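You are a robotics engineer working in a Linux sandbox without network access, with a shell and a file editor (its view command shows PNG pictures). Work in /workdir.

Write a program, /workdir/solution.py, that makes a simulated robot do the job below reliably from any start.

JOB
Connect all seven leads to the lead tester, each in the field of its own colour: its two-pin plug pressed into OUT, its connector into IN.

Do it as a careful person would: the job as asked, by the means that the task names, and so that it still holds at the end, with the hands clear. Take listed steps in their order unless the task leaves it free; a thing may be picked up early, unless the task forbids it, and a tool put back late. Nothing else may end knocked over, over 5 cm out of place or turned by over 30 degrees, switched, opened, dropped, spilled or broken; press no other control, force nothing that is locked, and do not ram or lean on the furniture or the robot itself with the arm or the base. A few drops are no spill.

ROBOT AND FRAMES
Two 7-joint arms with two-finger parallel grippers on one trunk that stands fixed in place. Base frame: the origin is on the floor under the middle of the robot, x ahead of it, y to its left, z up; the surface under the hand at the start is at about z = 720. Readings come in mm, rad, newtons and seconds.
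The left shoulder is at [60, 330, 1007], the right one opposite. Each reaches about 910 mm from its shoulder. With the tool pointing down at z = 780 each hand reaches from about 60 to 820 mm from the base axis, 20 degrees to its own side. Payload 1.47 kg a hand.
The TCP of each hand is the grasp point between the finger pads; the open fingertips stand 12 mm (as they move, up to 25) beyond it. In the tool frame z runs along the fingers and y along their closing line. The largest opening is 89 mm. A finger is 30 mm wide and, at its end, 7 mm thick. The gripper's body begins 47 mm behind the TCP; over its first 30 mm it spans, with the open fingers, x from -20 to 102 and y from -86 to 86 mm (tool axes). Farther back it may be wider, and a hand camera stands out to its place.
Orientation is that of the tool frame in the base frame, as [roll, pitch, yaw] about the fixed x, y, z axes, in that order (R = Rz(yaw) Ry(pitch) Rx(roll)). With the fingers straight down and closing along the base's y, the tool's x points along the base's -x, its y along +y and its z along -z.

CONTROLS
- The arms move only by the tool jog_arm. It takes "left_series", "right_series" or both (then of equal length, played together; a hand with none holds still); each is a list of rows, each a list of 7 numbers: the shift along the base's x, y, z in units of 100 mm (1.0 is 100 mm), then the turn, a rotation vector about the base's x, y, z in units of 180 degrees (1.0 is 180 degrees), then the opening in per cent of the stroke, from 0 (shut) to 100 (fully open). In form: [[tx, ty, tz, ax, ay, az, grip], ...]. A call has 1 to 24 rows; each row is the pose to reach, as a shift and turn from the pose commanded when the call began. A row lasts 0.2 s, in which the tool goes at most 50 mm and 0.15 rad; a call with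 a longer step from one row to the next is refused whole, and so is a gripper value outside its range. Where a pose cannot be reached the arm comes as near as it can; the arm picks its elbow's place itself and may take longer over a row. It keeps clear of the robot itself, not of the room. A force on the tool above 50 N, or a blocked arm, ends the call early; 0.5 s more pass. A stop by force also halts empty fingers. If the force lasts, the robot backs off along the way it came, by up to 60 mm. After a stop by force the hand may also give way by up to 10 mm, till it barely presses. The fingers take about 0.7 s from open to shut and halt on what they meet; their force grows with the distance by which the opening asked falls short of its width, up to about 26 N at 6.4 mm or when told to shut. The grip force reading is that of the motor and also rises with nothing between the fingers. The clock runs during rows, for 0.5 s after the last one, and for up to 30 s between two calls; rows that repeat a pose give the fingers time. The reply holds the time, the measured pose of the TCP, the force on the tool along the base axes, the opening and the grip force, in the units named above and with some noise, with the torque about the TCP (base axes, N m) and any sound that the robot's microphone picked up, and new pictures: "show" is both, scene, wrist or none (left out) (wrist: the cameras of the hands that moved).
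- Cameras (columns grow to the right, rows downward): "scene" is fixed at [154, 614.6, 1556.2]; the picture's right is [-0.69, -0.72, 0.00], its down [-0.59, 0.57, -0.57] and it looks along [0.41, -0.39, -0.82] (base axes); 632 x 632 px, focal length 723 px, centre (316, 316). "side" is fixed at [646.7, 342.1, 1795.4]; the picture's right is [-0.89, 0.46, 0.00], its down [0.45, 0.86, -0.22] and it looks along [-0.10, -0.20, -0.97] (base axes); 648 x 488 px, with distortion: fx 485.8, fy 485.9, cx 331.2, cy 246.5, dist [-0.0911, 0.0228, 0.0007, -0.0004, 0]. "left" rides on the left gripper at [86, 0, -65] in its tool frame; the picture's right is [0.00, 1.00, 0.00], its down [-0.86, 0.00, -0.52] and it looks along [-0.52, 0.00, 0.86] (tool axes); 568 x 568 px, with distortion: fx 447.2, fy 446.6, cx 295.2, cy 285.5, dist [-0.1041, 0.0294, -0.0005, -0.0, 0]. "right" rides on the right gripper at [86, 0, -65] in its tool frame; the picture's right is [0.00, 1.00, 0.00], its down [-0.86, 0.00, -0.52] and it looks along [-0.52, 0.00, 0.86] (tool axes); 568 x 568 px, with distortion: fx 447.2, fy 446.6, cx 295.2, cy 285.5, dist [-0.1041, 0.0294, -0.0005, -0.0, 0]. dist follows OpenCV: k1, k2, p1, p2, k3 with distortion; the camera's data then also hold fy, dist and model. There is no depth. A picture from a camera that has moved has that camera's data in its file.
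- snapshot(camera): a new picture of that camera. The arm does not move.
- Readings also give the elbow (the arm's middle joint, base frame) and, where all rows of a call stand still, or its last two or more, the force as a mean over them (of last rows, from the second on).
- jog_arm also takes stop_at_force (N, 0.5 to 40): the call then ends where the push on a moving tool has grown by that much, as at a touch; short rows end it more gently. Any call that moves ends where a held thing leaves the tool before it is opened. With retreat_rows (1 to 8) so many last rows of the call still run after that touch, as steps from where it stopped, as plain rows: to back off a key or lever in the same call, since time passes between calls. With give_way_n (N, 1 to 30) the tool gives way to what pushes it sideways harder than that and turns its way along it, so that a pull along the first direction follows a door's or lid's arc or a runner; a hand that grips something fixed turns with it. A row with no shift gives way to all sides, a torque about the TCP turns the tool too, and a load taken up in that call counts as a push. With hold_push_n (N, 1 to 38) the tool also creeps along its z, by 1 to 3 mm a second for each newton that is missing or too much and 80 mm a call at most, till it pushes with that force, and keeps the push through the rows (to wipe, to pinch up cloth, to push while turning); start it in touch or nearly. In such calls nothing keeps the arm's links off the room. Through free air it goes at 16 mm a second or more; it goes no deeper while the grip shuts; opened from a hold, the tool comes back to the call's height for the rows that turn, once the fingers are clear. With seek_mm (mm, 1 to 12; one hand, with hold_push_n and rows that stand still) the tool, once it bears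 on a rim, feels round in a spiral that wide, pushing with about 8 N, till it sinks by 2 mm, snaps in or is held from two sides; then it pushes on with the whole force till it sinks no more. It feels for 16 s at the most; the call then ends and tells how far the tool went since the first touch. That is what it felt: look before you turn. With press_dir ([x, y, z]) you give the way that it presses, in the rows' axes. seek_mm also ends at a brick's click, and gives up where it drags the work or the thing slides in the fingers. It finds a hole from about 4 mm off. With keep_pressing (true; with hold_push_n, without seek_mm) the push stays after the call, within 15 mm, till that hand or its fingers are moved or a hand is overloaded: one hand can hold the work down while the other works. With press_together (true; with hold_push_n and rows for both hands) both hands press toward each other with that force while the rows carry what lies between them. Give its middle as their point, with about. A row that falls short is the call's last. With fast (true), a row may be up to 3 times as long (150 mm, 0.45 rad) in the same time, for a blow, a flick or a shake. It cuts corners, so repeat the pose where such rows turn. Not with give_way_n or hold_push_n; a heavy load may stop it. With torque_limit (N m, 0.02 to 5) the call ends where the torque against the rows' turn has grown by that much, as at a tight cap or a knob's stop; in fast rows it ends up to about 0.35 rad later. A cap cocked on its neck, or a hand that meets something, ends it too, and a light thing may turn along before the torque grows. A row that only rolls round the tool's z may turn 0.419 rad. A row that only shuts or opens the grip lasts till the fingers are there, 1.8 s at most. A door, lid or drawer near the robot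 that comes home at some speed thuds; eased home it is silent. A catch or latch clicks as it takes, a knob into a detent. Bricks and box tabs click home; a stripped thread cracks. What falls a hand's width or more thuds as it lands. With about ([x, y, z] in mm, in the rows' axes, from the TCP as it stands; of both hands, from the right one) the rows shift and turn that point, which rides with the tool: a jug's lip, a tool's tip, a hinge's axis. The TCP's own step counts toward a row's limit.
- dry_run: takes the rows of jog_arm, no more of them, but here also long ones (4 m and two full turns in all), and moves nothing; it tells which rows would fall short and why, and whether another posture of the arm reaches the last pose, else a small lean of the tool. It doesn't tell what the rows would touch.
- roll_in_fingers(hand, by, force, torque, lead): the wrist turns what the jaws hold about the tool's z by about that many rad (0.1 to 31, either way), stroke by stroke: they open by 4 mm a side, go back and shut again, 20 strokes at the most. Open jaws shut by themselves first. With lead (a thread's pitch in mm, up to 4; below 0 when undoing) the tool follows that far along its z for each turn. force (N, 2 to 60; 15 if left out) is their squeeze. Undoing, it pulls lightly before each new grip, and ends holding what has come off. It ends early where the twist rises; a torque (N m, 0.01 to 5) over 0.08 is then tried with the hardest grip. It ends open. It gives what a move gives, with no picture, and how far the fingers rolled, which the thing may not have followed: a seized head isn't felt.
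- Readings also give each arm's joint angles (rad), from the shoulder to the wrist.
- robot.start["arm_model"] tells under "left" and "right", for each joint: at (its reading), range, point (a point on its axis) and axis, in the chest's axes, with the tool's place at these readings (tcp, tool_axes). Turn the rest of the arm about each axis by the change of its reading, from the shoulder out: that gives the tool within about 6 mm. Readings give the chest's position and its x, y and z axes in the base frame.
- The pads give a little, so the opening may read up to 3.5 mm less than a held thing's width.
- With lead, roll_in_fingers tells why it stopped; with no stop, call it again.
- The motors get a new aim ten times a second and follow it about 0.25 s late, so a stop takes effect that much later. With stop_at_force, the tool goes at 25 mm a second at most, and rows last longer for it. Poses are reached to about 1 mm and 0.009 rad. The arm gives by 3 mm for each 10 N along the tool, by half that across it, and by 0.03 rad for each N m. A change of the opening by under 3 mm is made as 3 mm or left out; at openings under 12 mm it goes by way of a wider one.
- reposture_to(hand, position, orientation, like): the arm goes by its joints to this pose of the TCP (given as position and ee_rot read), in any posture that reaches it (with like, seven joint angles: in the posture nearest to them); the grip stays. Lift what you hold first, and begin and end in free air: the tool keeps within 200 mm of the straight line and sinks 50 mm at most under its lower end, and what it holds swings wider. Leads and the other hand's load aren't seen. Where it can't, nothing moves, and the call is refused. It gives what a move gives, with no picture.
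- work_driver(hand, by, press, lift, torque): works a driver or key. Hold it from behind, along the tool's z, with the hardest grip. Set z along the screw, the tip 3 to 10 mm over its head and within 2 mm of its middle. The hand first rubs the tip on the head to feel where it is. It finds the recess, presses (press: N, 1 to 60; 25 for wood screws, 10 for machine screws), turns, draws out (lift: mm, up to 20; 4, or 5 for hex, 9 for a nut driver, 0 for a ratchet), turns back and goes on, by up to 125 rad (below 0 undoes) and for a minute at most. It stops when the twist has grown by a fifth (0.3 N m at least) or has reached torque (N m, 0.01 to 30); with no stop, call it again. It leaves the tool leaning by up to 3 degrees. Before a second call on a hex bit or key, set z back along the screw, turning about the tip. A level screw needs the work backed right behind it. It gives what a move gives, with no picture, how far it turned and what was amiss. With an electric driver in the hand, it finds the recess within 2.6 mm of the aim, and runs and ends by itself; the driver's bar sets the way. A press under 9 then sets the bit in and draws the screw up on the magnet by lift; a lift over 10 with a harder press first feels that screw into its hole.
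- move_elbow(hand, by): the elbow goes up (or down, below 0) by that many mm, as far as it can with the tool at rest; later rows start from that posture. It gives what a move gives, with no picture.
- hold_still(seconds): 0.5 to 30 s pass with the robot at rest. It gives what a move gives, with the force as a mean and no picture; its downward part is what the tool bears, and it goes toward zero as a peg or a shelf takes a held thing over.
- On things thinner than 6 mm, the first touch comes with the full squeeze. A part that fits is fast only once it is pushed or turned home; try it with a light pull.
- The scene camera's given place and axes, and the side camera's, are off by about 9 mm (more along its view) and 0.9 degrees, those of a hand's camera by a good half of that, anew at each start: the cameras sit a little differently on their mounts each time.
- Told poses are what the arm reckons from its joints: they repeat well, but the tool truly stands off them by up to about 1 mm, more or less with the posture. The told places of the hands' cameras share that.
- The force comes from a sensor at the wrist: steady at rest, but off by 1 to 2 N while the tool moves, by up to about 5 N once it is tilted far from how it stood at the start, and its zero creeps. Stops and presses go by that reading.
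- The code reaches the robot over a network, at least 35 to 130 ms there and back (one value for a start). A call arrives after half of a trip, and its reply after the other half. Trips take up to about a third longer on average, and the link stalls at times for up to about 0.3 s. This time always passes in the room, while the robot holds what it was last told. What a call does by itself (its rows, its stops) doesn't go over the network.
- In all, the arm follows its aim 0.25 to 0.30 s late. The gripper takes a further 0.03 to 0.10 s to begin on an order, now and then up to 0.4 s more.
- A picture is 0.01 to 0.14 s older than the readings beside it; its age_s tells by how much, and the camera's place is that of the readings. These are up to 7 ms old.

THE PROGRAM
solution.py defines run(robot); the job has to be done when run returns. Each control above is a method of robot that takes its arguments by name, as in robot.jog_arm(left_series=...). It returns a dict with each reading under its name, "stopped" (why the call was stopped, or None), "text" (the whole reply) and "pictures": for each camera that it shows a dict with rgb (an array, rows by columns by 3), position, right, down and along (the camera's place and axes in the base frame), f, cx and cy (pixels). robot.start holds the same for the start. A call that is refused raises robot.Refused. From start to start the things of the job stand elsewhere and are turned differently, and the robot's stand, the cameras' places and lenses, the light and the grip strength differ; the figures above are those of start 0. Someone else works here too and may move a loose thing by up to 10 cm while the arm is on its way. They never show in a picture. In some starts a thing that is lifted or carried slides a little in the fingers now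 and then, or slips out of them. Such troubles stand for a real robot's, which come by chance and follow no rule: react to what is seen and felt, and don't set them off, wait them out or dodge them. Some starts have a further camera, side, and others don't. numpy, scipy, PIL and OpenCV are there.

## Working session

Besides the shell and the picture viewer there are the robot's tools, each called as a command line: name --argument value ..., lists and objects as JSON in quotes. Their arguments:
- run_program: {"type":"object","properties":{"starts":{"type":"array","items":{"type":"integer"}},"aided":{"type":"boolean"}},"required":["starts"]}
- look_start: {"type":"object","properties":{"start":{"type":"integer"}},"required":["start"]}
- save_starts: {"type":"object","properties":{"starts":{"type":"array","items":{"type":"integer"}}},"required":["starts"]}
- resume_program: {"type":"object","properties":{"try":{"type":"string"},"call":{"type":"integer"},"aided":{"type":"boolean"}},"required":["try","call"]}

Start 0 reads:
time_s: 0.0
left_position: [406.5, 221.8, 1088.4]
left_ee_rot: [-3.141, 0.002, 3.141]
left_ft_force: [0.0, 0.0, 0.0]
left_wrist_torque: [0.0, 0.0, 0.0]
left_finger_gap: 88.9
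left_finger_force: 0.0
left_joint angles: [1.147, -0.515, -0.634, 2.065, -0.297, 1.506, -2.545]
left_elbow: [44.0, 441.0, 1283.0]
right_position: [504.1, -105.5, 1019.3]
right_ee_rot: [-3.14, -0.002, 3.142]
right_ft_force: [0.0, 0.0, 0.0]
right_wrist_torque: [0.0, 0.0, 0.0]
right_finger_gap: 88.9
right_finger_force: 0.1
right_joint angles: [0.103, 0.072, 0.379, 1.81, -0.028, 1.267, -2.651]
right_elbow: [127.9, -303.0, 1296.0]
chest position: [-0.0, 0.1, 1006.9]
chest axes: [[1.0, 0.0004, 0.0], [-0.0004, 1.0, 0.0], [0.0, 0.0, 1.0]]
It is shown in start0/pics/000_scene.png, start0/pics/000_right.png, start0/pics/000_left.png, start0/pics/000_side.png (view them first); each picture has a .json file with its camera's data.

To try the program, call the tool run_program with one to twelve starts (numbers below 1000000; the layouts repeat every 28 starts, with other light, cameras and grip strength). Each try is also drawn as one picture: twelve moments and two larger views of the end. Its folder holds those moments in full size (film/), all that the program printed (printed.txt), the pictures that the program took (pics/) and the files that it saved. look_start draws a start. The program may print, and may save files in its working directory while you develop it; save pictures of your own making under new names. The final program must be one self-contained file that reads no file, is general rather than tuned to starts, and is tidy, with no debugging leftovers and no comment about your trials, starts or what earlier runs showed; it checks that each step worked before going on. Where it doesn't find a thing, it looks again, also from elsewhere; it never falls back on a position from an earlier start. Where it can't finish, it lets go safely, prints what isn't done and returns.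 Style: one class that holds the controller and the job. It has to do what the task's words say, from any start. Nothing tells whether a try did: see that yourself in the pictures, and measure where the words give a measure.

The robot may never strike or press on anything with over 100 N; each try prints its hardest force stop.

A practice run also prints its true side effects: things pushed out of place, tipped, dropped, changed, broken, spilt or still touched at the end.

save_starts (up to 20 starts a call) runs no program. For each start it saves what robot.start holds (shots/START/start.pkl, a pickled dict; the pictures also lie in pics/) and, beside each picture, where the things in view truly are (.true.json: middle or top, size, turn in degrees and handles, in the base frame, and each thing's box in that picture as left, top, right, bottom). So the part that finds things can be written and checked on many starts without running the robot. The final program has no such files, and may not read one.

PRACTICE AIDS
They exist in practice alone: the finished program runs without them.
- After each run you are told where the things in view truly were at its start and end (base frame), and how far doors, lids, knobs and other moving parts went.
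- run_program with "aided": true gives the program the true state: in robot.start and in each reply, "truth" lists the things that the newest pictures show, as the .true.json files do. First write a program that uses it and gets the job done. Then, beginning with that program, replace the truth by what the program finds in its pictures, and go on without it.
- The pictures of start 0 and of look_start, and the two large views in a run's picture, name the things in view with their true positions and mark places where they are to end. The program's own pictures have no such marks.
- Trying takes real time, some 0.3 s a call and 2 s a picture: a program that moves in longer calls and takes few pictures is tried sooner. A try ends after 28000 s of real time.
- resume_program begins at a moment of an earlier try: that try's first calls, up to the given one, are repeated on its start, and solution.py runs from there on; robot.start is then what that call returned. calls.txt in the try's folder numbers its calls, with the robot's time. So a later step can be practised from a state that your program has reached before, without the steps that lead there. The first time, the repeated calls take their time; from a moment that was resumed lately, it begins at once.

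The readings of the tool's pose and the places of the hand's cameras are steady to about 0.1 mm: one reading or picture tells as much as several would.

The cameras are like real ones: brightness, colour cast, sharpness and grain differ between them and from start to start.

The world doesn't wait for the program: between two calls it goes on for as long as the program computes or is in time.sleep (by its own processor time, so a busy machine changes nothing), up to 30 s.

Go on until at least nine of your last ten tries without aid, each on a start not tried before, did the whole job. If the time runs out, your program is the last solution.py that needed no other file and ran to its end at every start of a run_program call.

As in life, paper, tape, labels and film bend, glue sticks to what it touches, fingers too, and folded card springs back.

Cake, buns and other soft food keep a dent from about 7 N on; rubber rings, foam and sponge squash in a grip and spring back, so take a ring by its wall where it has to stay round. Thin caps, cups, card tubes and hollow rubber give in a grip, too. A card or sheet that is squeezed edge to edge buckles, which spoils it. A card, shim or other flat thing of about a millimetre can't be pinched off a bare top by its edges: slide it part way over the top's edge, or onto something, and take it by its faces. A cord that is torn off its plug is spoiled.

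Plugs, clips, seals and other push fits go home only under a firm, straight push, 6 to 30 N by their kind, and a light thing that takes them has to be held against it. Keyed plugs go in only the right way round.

```bash
cd /workdir; ls -laR . | head -50; cat start0/pics/*.json; nproc; free -g; python3 -c "import cv2, scipy, numpy; print(cv2.__version__, scipy.__version__, numpy.__version__)"; pip list 2>/dev/null
```

```text
.:
total 16
drwxr-xr-x  4 agent agent 4096 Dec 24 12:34 .
drwxr-xr-x 22 root  root  4096 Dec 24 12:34 ..
drwxr-xr-x  2 agent agent 4096 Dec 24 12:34 pics
drwxr-xr-x  3 agent agent 4096 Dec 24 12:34 start0

./pics:
total 8
drwxr-xr-x 2 agent agent 4096 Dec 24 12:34 .
drwxr-xr-x 4 agent agent 4096 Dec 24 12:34 ..

./start0:
total 12
drwxr-xr-x 3 agent agent 4096 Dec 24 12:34 .
drwxr-xr-x 4 agent agent 4096 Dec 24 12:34 ..
drwxr-xr-x 2 agent agent 4096 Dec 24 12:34 pics

./start0/pics:
total 1864
drwxr-xr-x 2 agent agent   4096 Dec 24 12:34 .
drwxr-xr-x 3 agent agent   4096 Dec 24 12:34 ..
-rw-r--r-- 1 agent agent    272 Jan  1  1970 000_left.json
-rw-r--r-- 1 agent agent 442643 Jan  1  1970 000_left.png
-rw-r--r-- 1 agent agent    271 Jan  1  1970 000_right.json
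-rw-r--r-- 1 agent agent 442719 Jan  1  1970 000_right.png
-rw-r--r-- 1 agent agent    197 Jan  1  1970 000_scene.json
-rw-r--r-- 1 agent agent 560057 Jan  1  1970 000_scene.png
-rw-r--r-- 1 agent agent    275 Jan  1  1970 000_side.json
-rw-r--r-- 1 agent agent 429998 Jan  1  1970 000_side.png
{"position": [320.7, 222.7, 1153.4], "right": [-0.0005, 1.0, -0.0016], "down": [0.8555, 0.0012, 0.5178], "along": [0.5178, -0.0011, -0.8555], "f": 447.2, "cx": 295.2, "cy": 285.5, "fy": 446.6, "dist": [-0.1041, 0.0294, -0.0005, -0.0, 0], "model": "radial", "age_s": 0.036}{"position": [417.8, -105.0, 1083.6], "right": [0.0002, 1.0, -0.0029], "down": [0.8574, 0.0013, 0.5146], "along": [0.5146, -0.0025, -0.8574], "f": 447.2, "cx": 295.2, "cy": 285.5, "fy": 446.6, "dist": [-0.1041, 0.0294, -0.0005, -0.0, 0], "model": "radial", "age_s": 0.05}{"position": [154.0, 614.6, 1556.2], "right": [-0.6909, -0.7229, 0.0], "down": [-0.5947, 0.5685, -0.5685], "along": [0.4109, -0.3928, -0.8227], "f": 722.9, "cx": 316.0, "cy": 316.0, "age_s": 0.024}{"position": [646.7, 342.1, 1795.4], "right": [-0.8868, 0.4622, 0.0], "down": [0.4504, 0.8641, -0.2247], "along": [-0.1038, -0.1992, -0.9744], "f": 485.8, "cx": 331.2, "cy": 246.5, "fy": 485.9, "dist": [-0.0911, 0.0228, 0.0007, -0.0004, 0], "model": "radial", "age_s": 0.046}2
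               total        used        free      shared  buff/cache   available
Mem:               3           0           3           0           0           3
Swap:              0           0           0
4.12.0 1.16.1 2.3.5
```

View /workdir/start0/pics/000_scene.png

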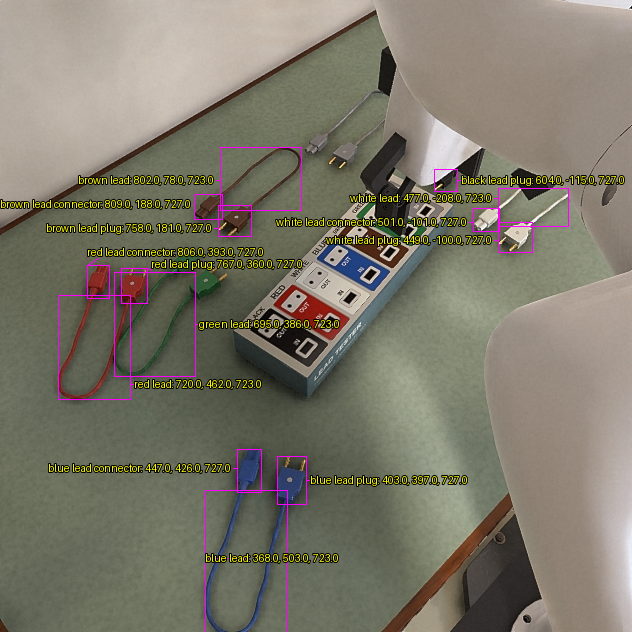

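View /workdir/start0/pics/000_right.png

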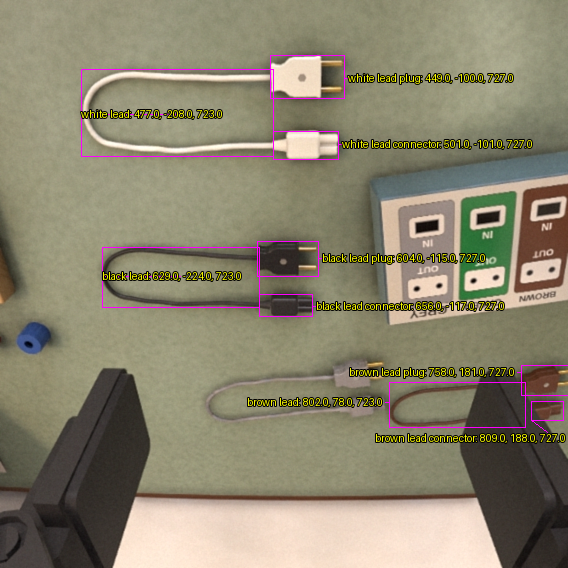

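View /workdir/start0/pics/000_left.png

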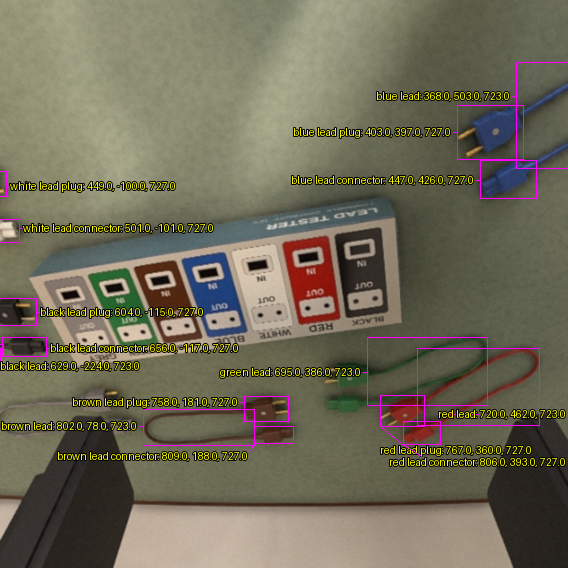

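View /workdir/start0/pics/000_side.png

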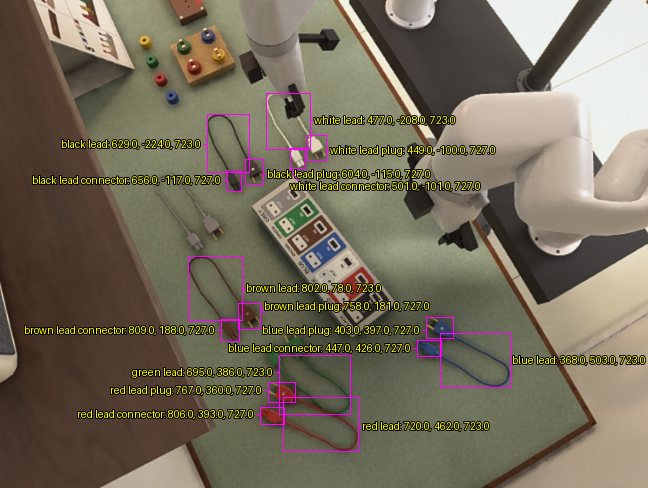

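save_starts --starts '[0,1,2,3,4,5,6,7,8,9,10,11,12,13]'

```text
shots/0: start.pkl, pics/000_scene.true.json, pics/000_right.true.json, pics/000_left.true.json, pics/000_side.true.json
shots/1: start.pkl, pics/000_scene.true.json, pics/000_right.true.json, pics/000_left.true.json, pics/000_side.true.json
shots/2: start.pkl, pics/000_scene.true.json, pics/000_right.true.json, pics/000_left.true.json, pics/000_side.true.json
shots/3: start.pkl, pics/000_scene.true.json, pics/000_right.true.json, pics/000_left.true.json, pics/000_side.true.json
shots/4: start.pkl, pics/000_scene.true.json, pics/000_right.true.json, pics/000_left.true.json, pics/000_side.true.json
shots/5: start.pkl, pics/000_scene.true.json, pics/000_right.true.json, pics/000_left.true.json, pics/000_side.true.json
shots/6: start.pkl, pics/000_scene.true.json, pics/000_right.true.json, pics/000_left.true.json, pics/000_side.true.json
shots/7: start.pkl, pics/000_scene.true.json, pics/000_right.true.json, pics/000_left.true.json, pics/000_side.true.json
shots/8: start.pkl, pics/000_scene.true.json, pics/000_right.true.json, pics/000_left.true.json, pics/000_side.true.json
shots/9: start.pkl, pics/000_scene.true.json, pics/000_right.true.json, pics/000_left.true.json, pics/000_side.true.json
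shots/10: start.pkl, pics/000_scene.true.json, pics/000_right.true.json, pics/000_left.true.json, pics/000_side.true.json
shots/11: start.pkl, pics/000_scene.true.json, pics/000_right.true.json, pics/000_left.true.json, pics/000_side.true.json
shots/12: start.pkl, pics/000_scene.true.json, pics/000_right.true.json, pics/000_left.true.json, pics/000_side.true.json
shots/13: start.pkl, pics/000_scene.true.json, pics/000_right.true.json, pics/000_left.true.json, pics/000_side.true.json
```

save_starts --starts '[14,15,16,17,18,19,20,21,22,23,24,25,26,27]'

```text
shots/14: start.pkl, pics/000_scene.true.json, pics/000_right.true.json, pics/000_left.true.json, pics/000_side.true.json
shots/15: start.pkl, pics/000_scene.true.json, pics/000_right.true.json, pics/000_left.true.json, pics/000_side.true.json
shots/16: start.pkl, pics/000_scene.true.json, pics/000_right.true.json, pics/000_left.true.json, pics/000_side.true.json
shots/17: start.pkl, pics/000_scene.true.json, pics/000_right.true.json, pics/000_left.true.json, pics/000_side.true.json
shots/18: start.pkl, pics/000_scene.true.json, pics/000_right.true.json, pics/000_left.true.json, pics/000_side.true.json
shots/19: start.pkl, pics/000_scene.true.json, pics/000_right.true.json, pics/000_left.true.json, pics/000_side.true.json
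shots/20: start.pkl, pics/000_scene.true.json, pics/000_right.true.json, pics/000_left.true.json, pics/000_side.true.json
shots/21: start.pkl, pics/000_scene.true.json, pics/000_right.true.json, pics/000_left.true.json, pics/000_side.true.json
shots/22: start.pkl, pics/000_scene.true.json, pics/000_right.true.json, pics/000_left.true.json, pics/000_side.true.json
shots/23: start.pkl, pics/000_scene.true.json, pics/000_right.true.json, pics/000_left.true.json, pics/000_side.true.json
shots/24: start.pkl, pics/000_scene.true.json, pics/000_right.true.json, pics/000_left.true.json, pics/000_side.true.json
shots/25: start.pkl, pics/000_scene.true.json, pics/000_right.true.json, pics/000_left.true.json, pics/000_side.true.json
shots/26: start.pkl, pics/000_scene.true.json, pics/000_right.true.json, pics/000_left.true.json, pics/000_side.true.json
shots/27: start.pkl, pics/000_scene.true.json, pics/000_right.true.json, pics/000_left.true.json, pics/000_side.true.json
```

```bash
cd /workdir; ls -R shots/0; cat shots/0/pics/000_side.true.json; echo; python3 -c "
import pickle
d=pickle.load(open('shots/0/start.pkl','rb'))
for k,v in d.items():
    if k=='pictures':
        for c,p in v.items(): print(c,{kk:(vv if kk!='rgb' else vv.shape) for kk,vv in p.items()})
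    else: print(k,':',v)
"
```

```text
shots/0:
pics
start.pkl

shots/0/pics:
000_left.json
000_left.png
000_left.true.json
000_right.json
000_right.png
000_right.true.json
000_scene.json
000_scene.png
000_scene.true.json
000_side.json
000_side.png
000_side.true.json
{"time_s": 0.0, "things": [{"name": "black lead", "centre": [629.0, -224.0, 723.0], "corners": [[611.0, -287.0, 722.0], [648.0, -287.0, 722.0], [656.0, -142.0, 727.0], [604.0, -141.0, 727.0]], "top_z": 727.0, "box": [207, 114, 249, 172]}, {"name": "black lead plug", "centre": [604.0, -115.0, 727.0], "size": [29.0, 15.0, 54.0], "yaw": 0.0, "tilt": 90, "foot_top_z": [720.0, 735.0], "box": [245, 159, 263, 184]}, {"name": "black lead connector", "centre": [656.0, -117.0, 727.0], "size": [21.0, 14.0, 52.0], "yaw": 0.0, "tilt": 90, "foot_top_z": [720.0, 734.0], "box": [227, 170, 241, 191]}, {"name": "red lead", "centre": [720.0, 462.0, 723.0], "corners": [[666.0, 504.0, 722.0], [750.0, 380.0, 727.0], [791.0, 413.0, 727.0], [695.0, 527.0, 722.0]], "top_z": 727.0, "box": [283, 397, 358, 451]}, {"name": "red lead plug", "centre": [767.0, 360.0, 727.0], "size": [29.0, 15.0, 54.0], "yaw": -142.0, "tilt": 90, "foot_top_z": [720.0, 735.0], "box": [268, 382, 295, 402]}, {"name": "red lead connector", "centre": [806.0, 393.0, 727.0], "size": [21.0, 14.0, 52.0], "yaw": -142.0, "tilt": 90, "foot_top_z": [720.0, 734.0], "box": [260, 407, 284, 424]}, {"name": "white lead", "centre": [477.0, -208.0, 723.0], "corners": [[449.0, -127.0, 727.0], [460.0, -272.0, 722.0], [497.0, -271.0, 722.0], [501.0, -126.0, 727.0]], "top_z": 727.0, "box": [266, 93, 310, 149]}, {"name": "white lead plug", "centre": [449.0, -100.0, 727.0], "size": [29.0, 15.0, 54.0], "yaw": 1.0, "tilt": 90, "foot_top_z": [720.0, 735.0], "box": [307, 135, 326, 160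]}, {"name": "white lead connector", "centre": [501.0, -101.0, 727.0], "size": [21.0, 14.0, 52.0], "yaw": 1.0, "tilt": 90, "foot_top_z": [720.0, 734.0], "box": [290, 148, 305, 168]}, {"name": "blue lead", "centre": [368.0, 503.0, 723.0], "corners": [[315.0, 548.0, 722.0], [389.0, 420.0, 727.0], [433.0, 448.0, 727.0], [350.0, 565.0, 722.0]], "top_z": 727.0, "box": [440, 333, 510, 387]}, {"name": "blue lead plug", "centre": [403.0, 397.0, 727.0], "size": [29.0, 15.0, 54.0], "yaw": -148.0, "tilt": 90, "foot_top_z": [720.0, 735.0], "box": [426, 317, 453, 338]}, {"name": "blue lead connector", "centre": [447.0, 426.0, 727.0], "size": [21.0, 14.0, 52.0], "yaw": -148.0, "tilt": 90, "foot_top_z": [720.0, 734.0], "box": [417, 340, 441, 356]}, {"name": "brown lead", "centre": [802.0, 78.0, 723.0], "corners": [[763.0, 155.0, 727.0], [795.0, 13.0, 722.0], [831.0, 19.0, 722.0], [814.0, 163.0, 727.0]], "top_z": 727.0, "box": [188, 256, 242, 320]}, {"name": "brown lead plug", "centre": [758.0, 181.0, 727.0], "size": [29.0, 15.0, 54.0], "yaw": 10.0, "tilt": 90, "foot_top_z": [720.0, 735.0], "box": [238, 303, 260, 329]}, {"name": "brown lead connector", "centre": [809.0, 188.0, 727.0], "size": [21.0, 14.0, 52.0], "yaw": 10.0, "tilt": 90, "foot_top_z": [720.0, 734.0], "box": [221, 319, 239, 341]}, {"name": "green lead", "centre": [695.0, 386.0, 723.0], "corners": [[648.0, 438.0, 722.0], [697.0, 308.0, 727.0], [748.0, 312.0, 727.0], [679.0, 452.0, 722.0]], "top_z": 727.0, "box": [279, 355, 350, 414]}]}
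stopped : None
text : time_s: 0.0
left_position: [406.5, 221.8, 1088.4]
left_ee_rot: [-3.141, 0.002, 3.141]
left_ft_force: [0.0, 0.0, 0.0]
left_wrist_torque: [0.0, 0.0, 0.0]
left_finger_gap: 88.9
left_finger_force: 0.0
left_joint angles: [1.147, -0.515, -0.634, 2.065, -0.297, 1.506, -2.545]
left_elbow: [44.0, 441.0, 1283.0]
right_position: [504.1, -105.5, 1019.3]
right_ee_rot: [-3.14, -0.002, 3.142]
right_ft_force: [0.0, 0.0, 0.0]
right_wrist_torque: [0.0, 0.0, 0.0]
right_finger_gap: 88.9
right_finger_force: 0.1
right_joint angles: [0.103, 0.072, 0.379, 1.81, -0.028, 1.267, -2.651]
right_elbow: [127.9, -303.0, 1296.0]
chest position: [-0.0, 0.1, 1006.9]
chest axes: [[1.0, 0.0004, 0.0], [-0.0004, 1.0, 0.0], [0.0, 0.0, 1.0]]
time_s : 0.0
left_position : [406.5, 221.8, 1088.4]
left_ee_rot : [-3.141, 0.002, 3.141]
left_ft_force : [0.0, 0.0, 0.0]
left_wrist_torque : [0.0, 0.0, 0.0]
left_finger_gap : 88.9
left_finger_force : 0.0
left_joint angles : [1.147, -0.515, -0.634, 2.065, -0.297, 1.506, -2.545]
left_elbow : [44.0, 441.0, 1283.0]
right_position : [504.1, -105.5, 1019.3]
right_ee_rot : [-3.14, -0.002, 3.142]
right_ft_force : [0.0, 0.0, 0.0]
right_wrist_torque : [0.0, 0.0, 0.0]
right_finger_gap : 88.9
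right_finger_force : 0.1
right_joint angles : [0.103, 0.072, 0.379, 1.81, -0.028, 1.267, -2.651]
right_elbow : [127.9, -303.0, 1296.0]
chest position : [-0.0, 0.1, 1006.9]
chest axes : [[1.0, 0.0004, 0.0], [-0.0004, 1.0, 0.0], [0.0, 0.0, 1.0]]
scene {'position': array([ 154. ,  614.6, 1556.2]), 'right': array([-0.6909, -0.7229,  0.    ]), 'down': array([-0.5947,  0.5685, -0.5685]), 'along': array([ 0.4109, -0.3928, -0.8227]), 'f': 722.9, 'cx': 316.0, 'cy': 316.0, 'age_s': 0.024, 'rgb': (632, 632, 3)}
right {'position': array([ 417.8, -105. , 1083.6]), 'right': array([ 2.0e-04,  1.0e+00, -2.9e-03]), 'down': array([0.8574, 0.0013, 0.5146]), 'along': array([ 0.5146, -0.0025, -0.8574]), 'f': 447.2, 'cx': 295.2, 'cy': 285.5, 'fy': 446.6, 'dist': array([-0.1041,  0.0294, -0.0005, -0.    ,  0.    ]), 'model': 'radial', 'age_s': 0.05, 'rgb': (568, 568, 3)}
left {'position': array([ 320.7,  222.7, 1153.4]), 'right': array([-5.0e-04,  1.0e+00, -1.6e-03]), 'down': array([0.8555, 0.0012, 0.5178]), 'along': array([ 0.5178, -0.0011, -0.8555]), 'f': 447.2, 'cx': 295.2, 'cy': 285.5, 'fy': 446.6, 'dist': array([-0.1041,  0.0294, -0.0005, -0.    ,  0.    ]), 'model': 'radial', 'age_s': 0.036, 'rgb': (568, 568, 3)}
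side {'position': array([ 646.7,  342.1, 1795.4]), 'right': array([-0.8868,  0.4622,  0.    ]), 'down': array([ 0.4504,  0.8641, -0.2247]), 'along': array([-0.1038, -0.1992, -0.9744]), 'f': 485.8, 'cx': 331.2, 'cy': 246.5, 'fy': 485.9, 'dist': array([-0.0911,  0.0228,  0.0007, -0.0004,  0.    ]), 'model': 'radial', 'age_s': 0.046, 'rgb': (488, 648, 3)}
arm_model : {'left': {'at': [1.14633, -0.51487, -0.63303, 2.06525, -0.29688, 1.5057, -2.54417], 'range': [[-3.05433, 3.05433], [-2.02458, 2.05949], [-3.05433, 3.05433], [-0.05236, 3.15905], [-3.05433, 3.05433], [-1.65806, 3.10669], [-3.05433, 3.05433]], 'point': [[60.0, 330.0, 0.0], [60.0, 330.0, 0.0], [0.6, 461.5, 255.0], [44.1, 440.7, 275.9], [343.3, 264.4, 328.1], [343.3, 264.4, 328.1], [406.3, 221.7, 231.2]], 'axis': [[0.0, 0.0, -1.0], [0.9113, 0.4118, 0.0], [0.2028, -0.4487, -0.8704], [0.5228, 0.8012, -0.2913], [-0.8251, 0.5615, 0.0636], [0.5626, 0.8267, 0.0006], [-0.0016, 0.0003, 1.0]], 'slides': [False, False, False, False, False, False, False], 'tcp': [406.5, 221.6, 81.4], 'tool_axes': [[-1.0, 0.0002, -0.0016], [0.0002, 1.0, -0.0003], [0.0016, -0.0003, -1.0]]}, 'right': {'at': [0.10228, 0.07226, 0.37926, 1.80973, -0.0288, 1.26728, -2.6515], 'range': [[-3.05433, 3.05433], [-2.02458, 2.05949], [-3.05433, 3.05433], [-0.05236, 3.15905], [-3.05433, 3.05433], [-1.65806, 3.10669], [-3.05433, 3.05433]], 'point': [[60.0, -330.0, 0.0], [60.0, -330.0, 0.0], [81.1, -327.8, 292.2], [127.5, -303.5, 288.7], [437.4, -141.0, 259.4], [437.4, -141.0, 259.4], [504.3, -105.5, 162.2]], 'axis': [[0.0, 0.0, 1.0], [-0.1021, 0.9948, 0.0], [0.0719, 0.0074, 0.9974], [-0.4622, 0.8864, 0.0268], [0.8417, 0.448, -0.3013], [-0.47, 0.8827, -0.0007], [-0.0019, -0.0018, -1.0]], 'slides': [False, False, False, False, False, False, False], 'tcp': [504.0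, -105.8, 12.4], 'tool_axes': [[-1.0, 0.0008, 0.0019], [0.0008, 1.0, -0.0018], [-0.0019, -0.0018, -1.0]]}}
```

```bash
cd /workdir; mkdir -p dev view; cat > dev/overview.py <<'E'
import json,pickle,glob,numpy as np,cv2
for s in range(28):
    d=pickle.load(open(f'shots/{s}/start.pkl','rb'))
    T={}
    for f in glob.glob(f'shots/{s}/pics/*.true.json'):
        for t in json.load(open(f))['things']: T[t['name']]=t
    print('==',s,[c for c in ('scene','side','left','right') if c in d],d['left_position'],d['right_position'], d['chest position'], d['left_ee_rot'],d['right_ee_rot'])
    for n,t in sorted(T.items()):
        if 'plug' in n or 'connector' in n: print('   ',n,t['centre'],t['yaw'],t['size'],t.get('tilt'))
        elif not n.endswith('lead'): print('   ',t)
E
python3 dev/overview.py > view/over.txt; head -120 view/over.txt; grep == view/over.txt
```

```text
== 0 [] [406.5, 221.8, 1088.4] [504.1, -105.5, 1019.3] [-0.0, 0.1, 1006.9] [-3.141, 0.002, 3.141] [-3.14, -0.002, 3.142]
    black lead connector [656.0, -117.0, 727.0] 0.0 [21.0, 14.0, 52.0] 90
    black lead plug [604.0, -115.0, 727.0] 0.0 [29.0, 15.0, 54.0] 90
    blue lead connector [447.0, 426.0, 727.0] -148.0 [21.0, 14.0, 52.0] 90
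    blue lead plug [403.0, 397.0, 727.0] -148.0 [29.0, 15.0, 54.0] 90
    brown lead connector [809.0, 188.0, 727.0] 10.0 [21.0, 14.0, 52.0] 90
    brown lead plug [758.0, 181.0, 727.0] 10.0 [29.0, 15.0, 54.0] 90
    red lead connector [806.0, 393.0, 727.0] -142.0 [21.0, 14.0, 52.0] 90
    red lead plug [767.0, 360.0, 727.0] -142.0 [29.0, 15.0, 54.0] 90
    white lead connector [501.0, -101.0, 727.0] 1.0 [21.0, 14.0, 52.0] 90
    white lead plug [449.0, -100.0, 727.0] 1.0 [29.0, 15.0, 54.0] 90
== 1 [] [465.1, 320.1, 1005.3] [380.3, -94.9, 1084.1] [-0.0, -0.0, 1006.9] [-3.142, 0.002, -3.14] [-3.142, 0.002, -3.141]
    black lead connector [767.0, -1.0, 727.0] 5.0 [21.0, 14.0, 52.0] 90
    black lead plug [715.0, -4.0, 727.0] 5.0 [29.0, 15.0, 54.0] 90
    blue lead connector [545.0, 425.0, 727.0] 157.0 [21.0, 14.0, 52.0] 90
    blue lead plug [496.0, 444.0, 727.0] 157.0 [29.0, 15.0, 54.0] 90
    brown lead connector [728.0, 288.0, 727.0] 7.0 [21.0, 14.0, 52.0] 90
    brown lead plug [676.0, 284.0, 727.0] 7.0 [29.0, 15.0, 54.0] 90
    red lead connector [853.0, 302.0, 727.0] -163.0 [21.0, 14.0, 52.0] 90
    red lead plug [804.0, 285.0, 727.0] -163.0 [29.0, 15.0, 54.0] 90
    white lead connector [436.0, -90.0, 727.0] 27.0 [21.0, 14.0, 52.0] 90
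    white lead plug [388.0, -112.0, 727.0] 27.0 [29.0, 15.0, 54.0] 90
== 2 [] [420.7, 192.6, 1025.9] [447.9, -117.2, 993.4] [-0.1, 0.2, 1006.9] [3.14, 0.004, 3.141] [3.141, 0.0, -3.142]
    black lead connector [659.0, -168.0, 728.0] 2.0 [21.0, 14.0, 52.0] 87
    black lead plug [604.0, -165.0, 727.0] 0.0 [29.0, 15.0, 54.0] 90
    blue lead connector [546.0, 363.0, 727.0] 161.0 [21.0, 14.0, 52.0] 90
    blue lead plug [496.0, 379.0, 727.0] 161.0 [29.0, 15.0, 54.0] 90
    brown lead connector [797.0, 133.0, 727.0] 10.0 [21.0, 14.0, 52.0] 90
    brown lead plug [745.0, 126.0, 727.0] 10.0 [29.0, 15.0, 54.0] 90
    red lead connector [818.0, 287.0, 727.0] 172.0 [21.0, 14.0, 52.0] 90
    red lead plug [766.0, 292.0, 727.0] 172.0 [29.0, 15.0, 54.0] 90
    white lead connector [549.0, -146.0, 727.0] 15.0 [21.0, 14.0, 52.0] 90
    white lead plug [498.0, -158.0, 727.0] 15.0 [29.0, 15.0, 54.0] 90
== 3 [] [412.4, 210.2, 1079.8] [457.3, -211.5, 1001.9] [-0.0, 0.1, 1007.1] [3.142, 0.0, -3.14] [3.136, -0.002, -3.133]
    black lead connector [706.0, -217.0, 727.0] 0.0 [21.0, 14.0, 52.0] 90
    black lead plug [654.0, -215.0, 727.0] 0.0 [29.0, 15.0, 54.0] 90
    blue lead connector [554.0, 312.0, 727.0] 178.0 [21.0, 14.0, 52.0] 90
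    blue lead plug [502.0, 311.0, 727.0] 178.0 [29.0, 15.0, 54.0] 90
    brown lead connector [803.0, 170.0, 727.0] -15.0 [21.0, 14.0, 52.0] 90
    brown lead plug [753.0, 185.0, 727.0] -15.0 [29.0, 15.0, 54.0] 90
    red lead connector [881.0, 274.0, 727.0] 168.0 [21.0, 14.0, 52.0] 90
    red lead plug [830.0, 283.0, 727.0] 168.0 [29.0, 15.0, 54.0] 90
    white lead connector [543.0, -146.0, 727.0] -16.0 [21.0, 14.0, 52.0] 90
    white lead plug [493.0, -129.0, 727.0] -16.0 [29.0, 15.0, 54.0] 90
== 4 [] [431.7, 168.6, 1010.4] [404.1, -226.0, 1058.7] [-0.1, -0.0, 1007.0] [3.141, 0.0, -3.138] [-3.142, 0.0, 3.142]
    black lead connector [656.0, -267.0, 727.0] 0.0 [21.0, 14.0, 52.0] 90
    black lead plug [604.0, -265.0, 727.0] 0.0 [29.0, 15.0, 54.0] 90
    blue lead connector [479.0, 209.0, 727.0] -164.0 [21.0, 14.0, 52.0] 90
    blue lead plug [430.0, 192.0, 727.0] -164.0 [29.0, 15.0, 54.0] 90
    brown lead connector [836.0, -23.0, 727.0] 10.0 [21.0, 14.0, 52.0] 90
    brown lead plug [784.0, -30.0, 727.0] 10.0 [29.0, 15.0, 54.0] 90
    red lead connector [835.0, 217.0, 727.0] -155.0 [21.0, 14.0, 52.0] 90
    red lead plug [789.0, 194.0, 727.0] -155.0 [29.0, 15.0, 54.0] 90
    white lead connector [445.0, -243.0, 727.0] 7.0 [21.0, 14.0, 52.0] 90
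    white lead plug [393.0, -248.0, 727.0] 7.0 [29.0, 15.0, 54.0] 90
== 5 [] [440.6, 239.8, 987.5] [447.2, -116.1, 1035.7] [0.1, -0.1, 1007.0] [3.141, 0.0, -3.142] [3.141, 0.0, -3.14]
    black lead connector [767.0, -57.0, 727.0] 22.0 [21.0, 14.0, 52.0] 90
    black lead plug [718.0, -74.0, 727.0] 22.0 [29.0, 15.0, 54.0] 90
    blue lead connector [551.0, 356.0, 727.0] -177.0 [21.0, 14.0, 52.0] 90
    blue lead plug [499.0, 351.0, 727.0] -177.0 [29.0, 15.0, 54.0] 90
    brown lead connector [786.0, 124.0, 727.0] 30.0 [21.0, 14.0, 52.0] 90
    brown lead plug [740.0, 100.0, 727.0] 30.0 [29.0, 15.0, 54.0] 90
    red lead connector [776.0, 286.0, 727.0] 168.0 [21.0, 14.0, 52.0] 90
    red lead plug [724.0, 295.0, 727.0] 168.0 [29.0, 15.0, 54.0] 90
    white lead connector [437.0, -175.0, 727.0] -20.0 [21.0, 14.0, 52.0] 90
    white lead plug [389.0, -156.0, 727.0] -20.0 [29.0, 15.0, 54.0] 90
== 6 [] [568.9, 331.0, 1005.8] [433.0, -164.1, 1052.1] [0.0, -0.0, 1007.1] [3.142, 0.0, -3.138] [-3.141, 0.002, -3.141]
    black lead connector [755.0, -54.0, 728.0] -1.0 [21.0, 14.0, 52.0] 91
    black lead plug [701.0, -50.0, 727.0] -1.0 [29.0, 15.0, 54.0] 90
    blue lead connector [471.0, 268.0, 727.0] 149.0 [21.0, 14.0, 52.0] 90
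    blue lead plug [426.0, 293.0, 727.0] 149.0 [29.0, 15.0, 54.0] 90
    brown lead connector [791.0, 149.0, 727.0] 0.0 [21.0, 14.0, 52.0] 90
    brown lead plug [739.0, 152.0, 727.0] 0.0 [29.0, 15.0, 54.0] 90
    red lead connector [855.0, 250.0, 727.0] -161.0 [21.0, 14.0, 52.0] 90
    red lead plug [807.0, 231.0, 727.0] -161.0 [29.0, 15.0, 54.0] 90
    white lead connector [451.0, -68.0, 727.0] -14.0 [21.0, 14.0, 52.0] 90
    white lead plug [401.0, -54.0, 727.0] -14.0 [29.0, 15.0, 54.0] 90
== 7 [] [468.1, 253.6, 1039.2] [490.2, -187.5, 991.5] [-0.0, 0.1, 1007.1] [3.141, 0.0, -3.142] [-3.141, 0.001, -3.141]
    black lead connector [773.0, -75.0, 727.0] -25.0 [21.0, 14.0, 52.0] 90
    black lead plug [727.0, -51.0, 727.0] -25.0 [29.0, 15.0, 54.0] 90
    blue lead connector [434.0, 342.0, 727.0] -175.0 [21.0, 14.0, 52.0] 90
    blue lead plug [382.0, 336.0, 727.0] -175.0 [29.0, 15.0, 54.0] 90
    brown lead connector [799.0, 213.0, 727.0] -5.0 [21.0, 14.0, 52.0] 90
    brown lead plug [748.0, 220.0, 727.0] -5.0 [29.0, 15.0, 54.0] 90
    red lead connector [778.0, 360.0, 727.0] -147.0 [21.0, 14.0, 52.0] 90
    red lead plug [736.0, 330.0, 727.0] -147.0 [29.0, 15.0, 54.0] 90
    white lead connector [465.0, -142.0, 727.0] 2.0 [21.0, 14.0, 52.0] 90
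    white lead plug [413.0, -142.0, 727.0] 2.0 [29.0, 15.0, 54.0] 90
== 8 [] [436.8, 152.8, 1034.5] [412.0, -211.5, 1087.8] [-0.0, 0.2, 1007.0] [3.141, 0.0, -3.14] [3.142, 0.002, 3.14]
    black lead connector [727.0, -114.0, 727.0] 11.0 [21.0, 14.0, 52.0] 90
    black lead plug [676.0, -122.0, 727.0] 11.0 [29.0, 15.0, 54.0] 90
    blue lead connector [443.0, 248.0, 727.0] -176.0 [21.0, 14.0, 52.0] 90
    blue lead plug [392.0, 242.0, 727.0] -176.0 [29.0, 15.0, 54.0] 90
    brown lead connector [731.0, 138.0, 727.0] 24.0 [21.0, 14.0, 52.0] 90
    brown lead plug [683.0, 118.0, 727.0] 24.0 [29.0, 15.0, 54.0] 90
    red lead connector [785.0, 329.0, 727.0] -163.0 [21.0, 14.0, 52.0] 90
    red lead plug [736.0, 312.0, 727.0] -163.0 [29.0, 15.0, 54.0] 90
    white lead connector [545.0, -209.0, 727.0] 12.0 [21.0, 14.0, 52.0] 90
    white lead plug [494.0, -218.0, 727.0] 12.0 [29.0, 15.0, 54.0] 90
== 9 [] [393.3, 244.4, 1043.8] [445.8, -124.8, 993.4] [0.0, 0.1, 1007.2] [-3.14, 0.002, 3.14] [3.141, 0.002, -3.142]
    black lead connector [657.0, -134.0, 727.0] 5.0 [21.0, 14.0, 52.0] 90
    black lead plug [605.0, -137.0, 727.0] 5.0 [29.0, 15.0, 54.0] 90
    blue lead connector [430.0, 239.0, 727.0] -168.0 [21.0, 14.0, 52.0] 90
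    blue lead plug [379.0, 227.0, 727.0] -168.0 [29.0, 15.0, 54.0] 90
    brown lead connector [777.0, 110.0, 727.0] 11.0 [21.0, 14.0, 52.0] 90
    brown lead plug [726.0, 102.0, 727.0] 11.0 [29.0, 15.0, 54.0] 90
    red lead connector [769.0, 368.0, 727.0] -163.0 [21.0, 14.0, 52.0] 90
    red lead plug [720.0, 351.0, 727.0] -163.0 [29.0, 15.0, 54.0] 90
    white lead connector [501.0, -152.0, 727.0] -15.0 [21.0, 14.0, 52.0] 90
    white lead plug [452.0, -137.0, 727.0] -15.0 [29.0, 15.0, 54.0] 90
== 10 [] [437.2, 153.1, 1029.4] [434.0, -160.7, 1033.4] [0.1, -0.1, 1007.0] [-3.141, 0.0, -3.14] [3.142, 0.0, -3.14]
    black lead connector [656.0, -217.0, 727.0] 0.0 [21.0, 14.0, 52.0] 90
    black lead plug [604.0, -215.0, 727.0] 0.0 [29.0, 15.0, 54.0] 90
    blue lead connector [545.0, 336.0, 727.0] 165.0 [21.0, 14.0, 52.0] 90
    blue lead plug [494.0, 348.0, 727.0] 165.0 [29.0, 15.0, 54.0] 90
    brown lead connector [788.0, 117.0, 727.0] 27.0 [21.0, 14.0, 52.0] 90
    brown lead plug [741.0, 95.0, 727.0] 27.0 [29.0, 15.0, 54.0] 90
    red lead connector [794.0, 264.0, 727.0] 157.0 [21.0, 14.0, 52.0] 90
    red lead plug [746.0, 283.0, 727.0] 157.0 [29.0, 15.0, 54.0] 90
    white lead connector [517.0, -175.0, 727.0] 30.0 [21.0, 14.0, 52.0] 90
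== 0 [] [406.5, 221.8, 1088.4] [504.1, -105.5, 1019.3] [-0.0, 0.1, 1006.9] [-3.141, 0.002, 3.141] [-3.14, -0.002, 3.142]
== 1 [] [465.1, 320.1, 1005.3] [380.3, -94.9, 1084.1] [-0.0, -0.0, 1006.9] [-3.142, 0.002, -3.14] [-3.142, 0.002, -3.141]
== 2 [] [420.7, 192.6, 1025.9] [447.9, -117.2, 993.4] [-0.1, 0.2, 1006.9] [3.14, 0.004, 3.141] [3.141, 0.0, -3.142]
== 3 [] [412.4, 210.2, 1079.8] [457.3, -211.5, 1001.9] [-0.0, 0.1, 1007.1] [3.142, 0.0, -3.14] [3.136, -0.002, -3.133]
== 4 [] [431.7, 168.6, 1010.4] [404.1, -226.0, 1058.7] [-0.1, -0.0, 1007.0] [3.141, 0.0, -3.138] [-3.142, 0.0, 3.142]
== 5 [] [440.6, 239.8, 987.5] [447.2, -116.1, 1035.7] [0.1, -0.1, 1007.0] [3.141, 0.0, -3.142] [3.141, 0.0, -3.14]
== 6 [] [568.9, 331.0, 1005.8] [433.0, -164.1, 1052.1] [0.0, -0.0, 1007.1] [3.142, 0.0, -3.138] [-3.141, 0.002, -3.141]
== 7 [] [468.1, 253.6, 1039.2] [490.2, -187.5, 991.5] [-0.0, 0.1, 1007.1] [3.141, 0.0, -3.142] [-3.141, 0.001, -3.141]
== 8 [] [436.8, 152.8, 1034.5] [412.0, -211.5, 1087.8] [-0.0, 0.2, 1007.0] [3.141, 0.0, -3.14] [3.142, 0.002, 3.14]
== 9 [] [393.3, 244.4, 1043.8] [445.8, -124.8, 993.4] [0.0, 0.1, 1007.2] [-3.14, 0.002, 3.14] [3.141, 0.002, -3.142]
== 10 [] [437.2, 153.1, 1029.4] [434.0, -160.7, 1033.4] [0.1, -0.1, 1007.0] [-3.141, 0.0, -3.14] [3.142, 0.0, -3.14]
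== 11 [] [281.3, 523.5, 992.6] [406.7, -220.0, 1036.6] [0.0, -0.0, 1006.9] [-3.141, 0.0, -3.14] [3.141, 0.002, -3.14]
== 12 [] [565.6, 347.2, 1027.5] [422.8, -189.8, 1042.4] [0.0, -0.2, 1007.1] [-3.142, 0.0, -3.14] [3.141, 0.002, 3.14]
== 13 [] [398.4, 234.8, 1041.9] [483.5, -225.1, 1007.9] [-0.1, 0.0, 1007.0] [3.142, -0.002, 3.14] [3.141, -0.002, 3.142]
== 14 [] [405.9, 221.4, 1047.1] [374.9, -112.9, 1070.2] [-0.1, -0.0, 1007.0] [3.142, -0.002, -3.14] [3.142, 0.0, -3.14]
== 15 [] [414.2, 206.8, 1066.1] [449.0, -112.4, 987.5] [0.1, -0.1, 1007.0] [-3.14, -0.002, -3.139] [3.141, 0.0, 3.142]
== 16 [] [409.8, 214.1, 1048.4] [376.2, -109.9, 1078.3] [0.1, 0.1, 1006.9] [3.141, -0.002, 3.14] [3.14, 0.002, -3.14]
== 17 [] [481.9, 231.1, 1006.2] [425.8, -182.0, 1030.2] [0.2, 0.1, 1007.0] [3.14, 0.002, -3.14] [-3.142, 0.0, -3.141]
== 18 [] [485.8, 221.5, 990.1] [427.8, -177.8, 1045.0] [0.1, -0.1, 1007.1] [-3.141, 0.002, -3.14] [3.142, 0.001, 3.141]
== 19 [] [401.6, 230.5, 1075.4] [376.6, -107.0, 1069.6] [-0.1, -0.1, 1006.8] [-3.142, -0.002, -3.14] [3.142, 0.0, -3.14]
== 20 [] [420.3, 194.4, 1066.5] [491.4, -273.6, 999.0] [0.0, 0.1, 1007.0] [-3.142, 0.0, 3.142] [-3.141, -0.002, -3.14]
== 21 [] [262.0, 543.7, 1026.3] [447.0, -120.3, 988.6] [0.1, 0.1, 1006.9] [3.14, 0.0, -3.141] [-3.141, 0.0, 3.14]
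== 22 [] [258.3, 546.6, 1010.5] [450.9, -105.8, 989.4] [0.0, 0.1, 1007.1] [3.141, 0.0, -3.141] [-3.14, 0.0, -3.14]
== 23 [] [262.1, 542.8, 1019.2] [493.9, -203.2, 980.8] [0.1, -0.1, 1007.1] [3.141, 0.0, -3.141] [3.142, 0.0, -3.141]
== 24 [] [429.8, 171.1, 1031.0] [444.6, -126.5, 1010.0] [-0.0, 0.2, 1007.1] [-3.14, 0.0, 3.141] [3.142, 0.0, -3.14]
== 25 [] [262.7, 542.3, 1059.6] [420.7, -192.4, 1020.6] [-0.1, -0.2, 1006.7] [-3.14, 0.0, -3.14] [3.142, 0.0, 3.141]
== 26 [] [434.6, 160.0, 998.2] [517.1, -305.9, 1020.5] [-0.1, 0.1, 1007.0] [3.142, 0.0, -3.138] [3.14, 0.0, -3.14]
== 27 [] [485.8, 223.4, 1000.4] [436.8, -154.5, 1062.6] [0.1, -0.0, 1006.9] [3.138, 0.005, 3.138] [-3.141, 0.002, 3.14]
```

```bash
cd /workdir; cat > dev/mont.py <<'E'
import sys,cv2,numpy as np,os
def mont(files,cols,size=None,labels=None):
    ims=[cv2.imread(f) if isinstance(f,str) else f for f in files]
    ims=[i if i is not None else np.zeros((100,100,3),np.uint8) for i in ims]
    if size: ims=[cv2.resize(i,(size,int(size*i.shape[0]/i.shape[1])),interpolation=cv2.INTER_AREA if size<i.shape[1] else cv2.INTER_CUBIC) for i in ims]
    h=max(i.shape[0] for i in ims); w=max(i.shape[1] for i in ims)
    rows=(len(ims)+cols-1)//cols
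    out=np.zeros((rows*h,cols*w,3),np.uint8)
    for k,i in enumerate(ims):
        r,c=divmod(k,cols); out[r*h:r*h+i.shape[0],c*w:c*w+i.shape[1]]=i
        lab=labels[k] if labels else (files[k][-28:] if isinstance(files[k],str) else '')
        cv2.putText(out,lab,(c*w+3,r*h+14),cv2.FONT_HERSHEY_SIMPLEX,0.45,(0,255,255),1)
    return out
if __name__=='__main__':
    cv2.imwrite(sys.argv[1],mont(sys.argv[4:],int(sys.argv[2]),int(sys.argv[3]) or None))
E
python3 dev/mont.py view/a.png 3 600 shots/{1,2,3,4,5,6}/pics/000_side.png;  python3 dev/mont.py view/b.png 3 560 shots/{1,2,3,4,5,6}/pics/000_scene.png
```

```text
(no output)
```

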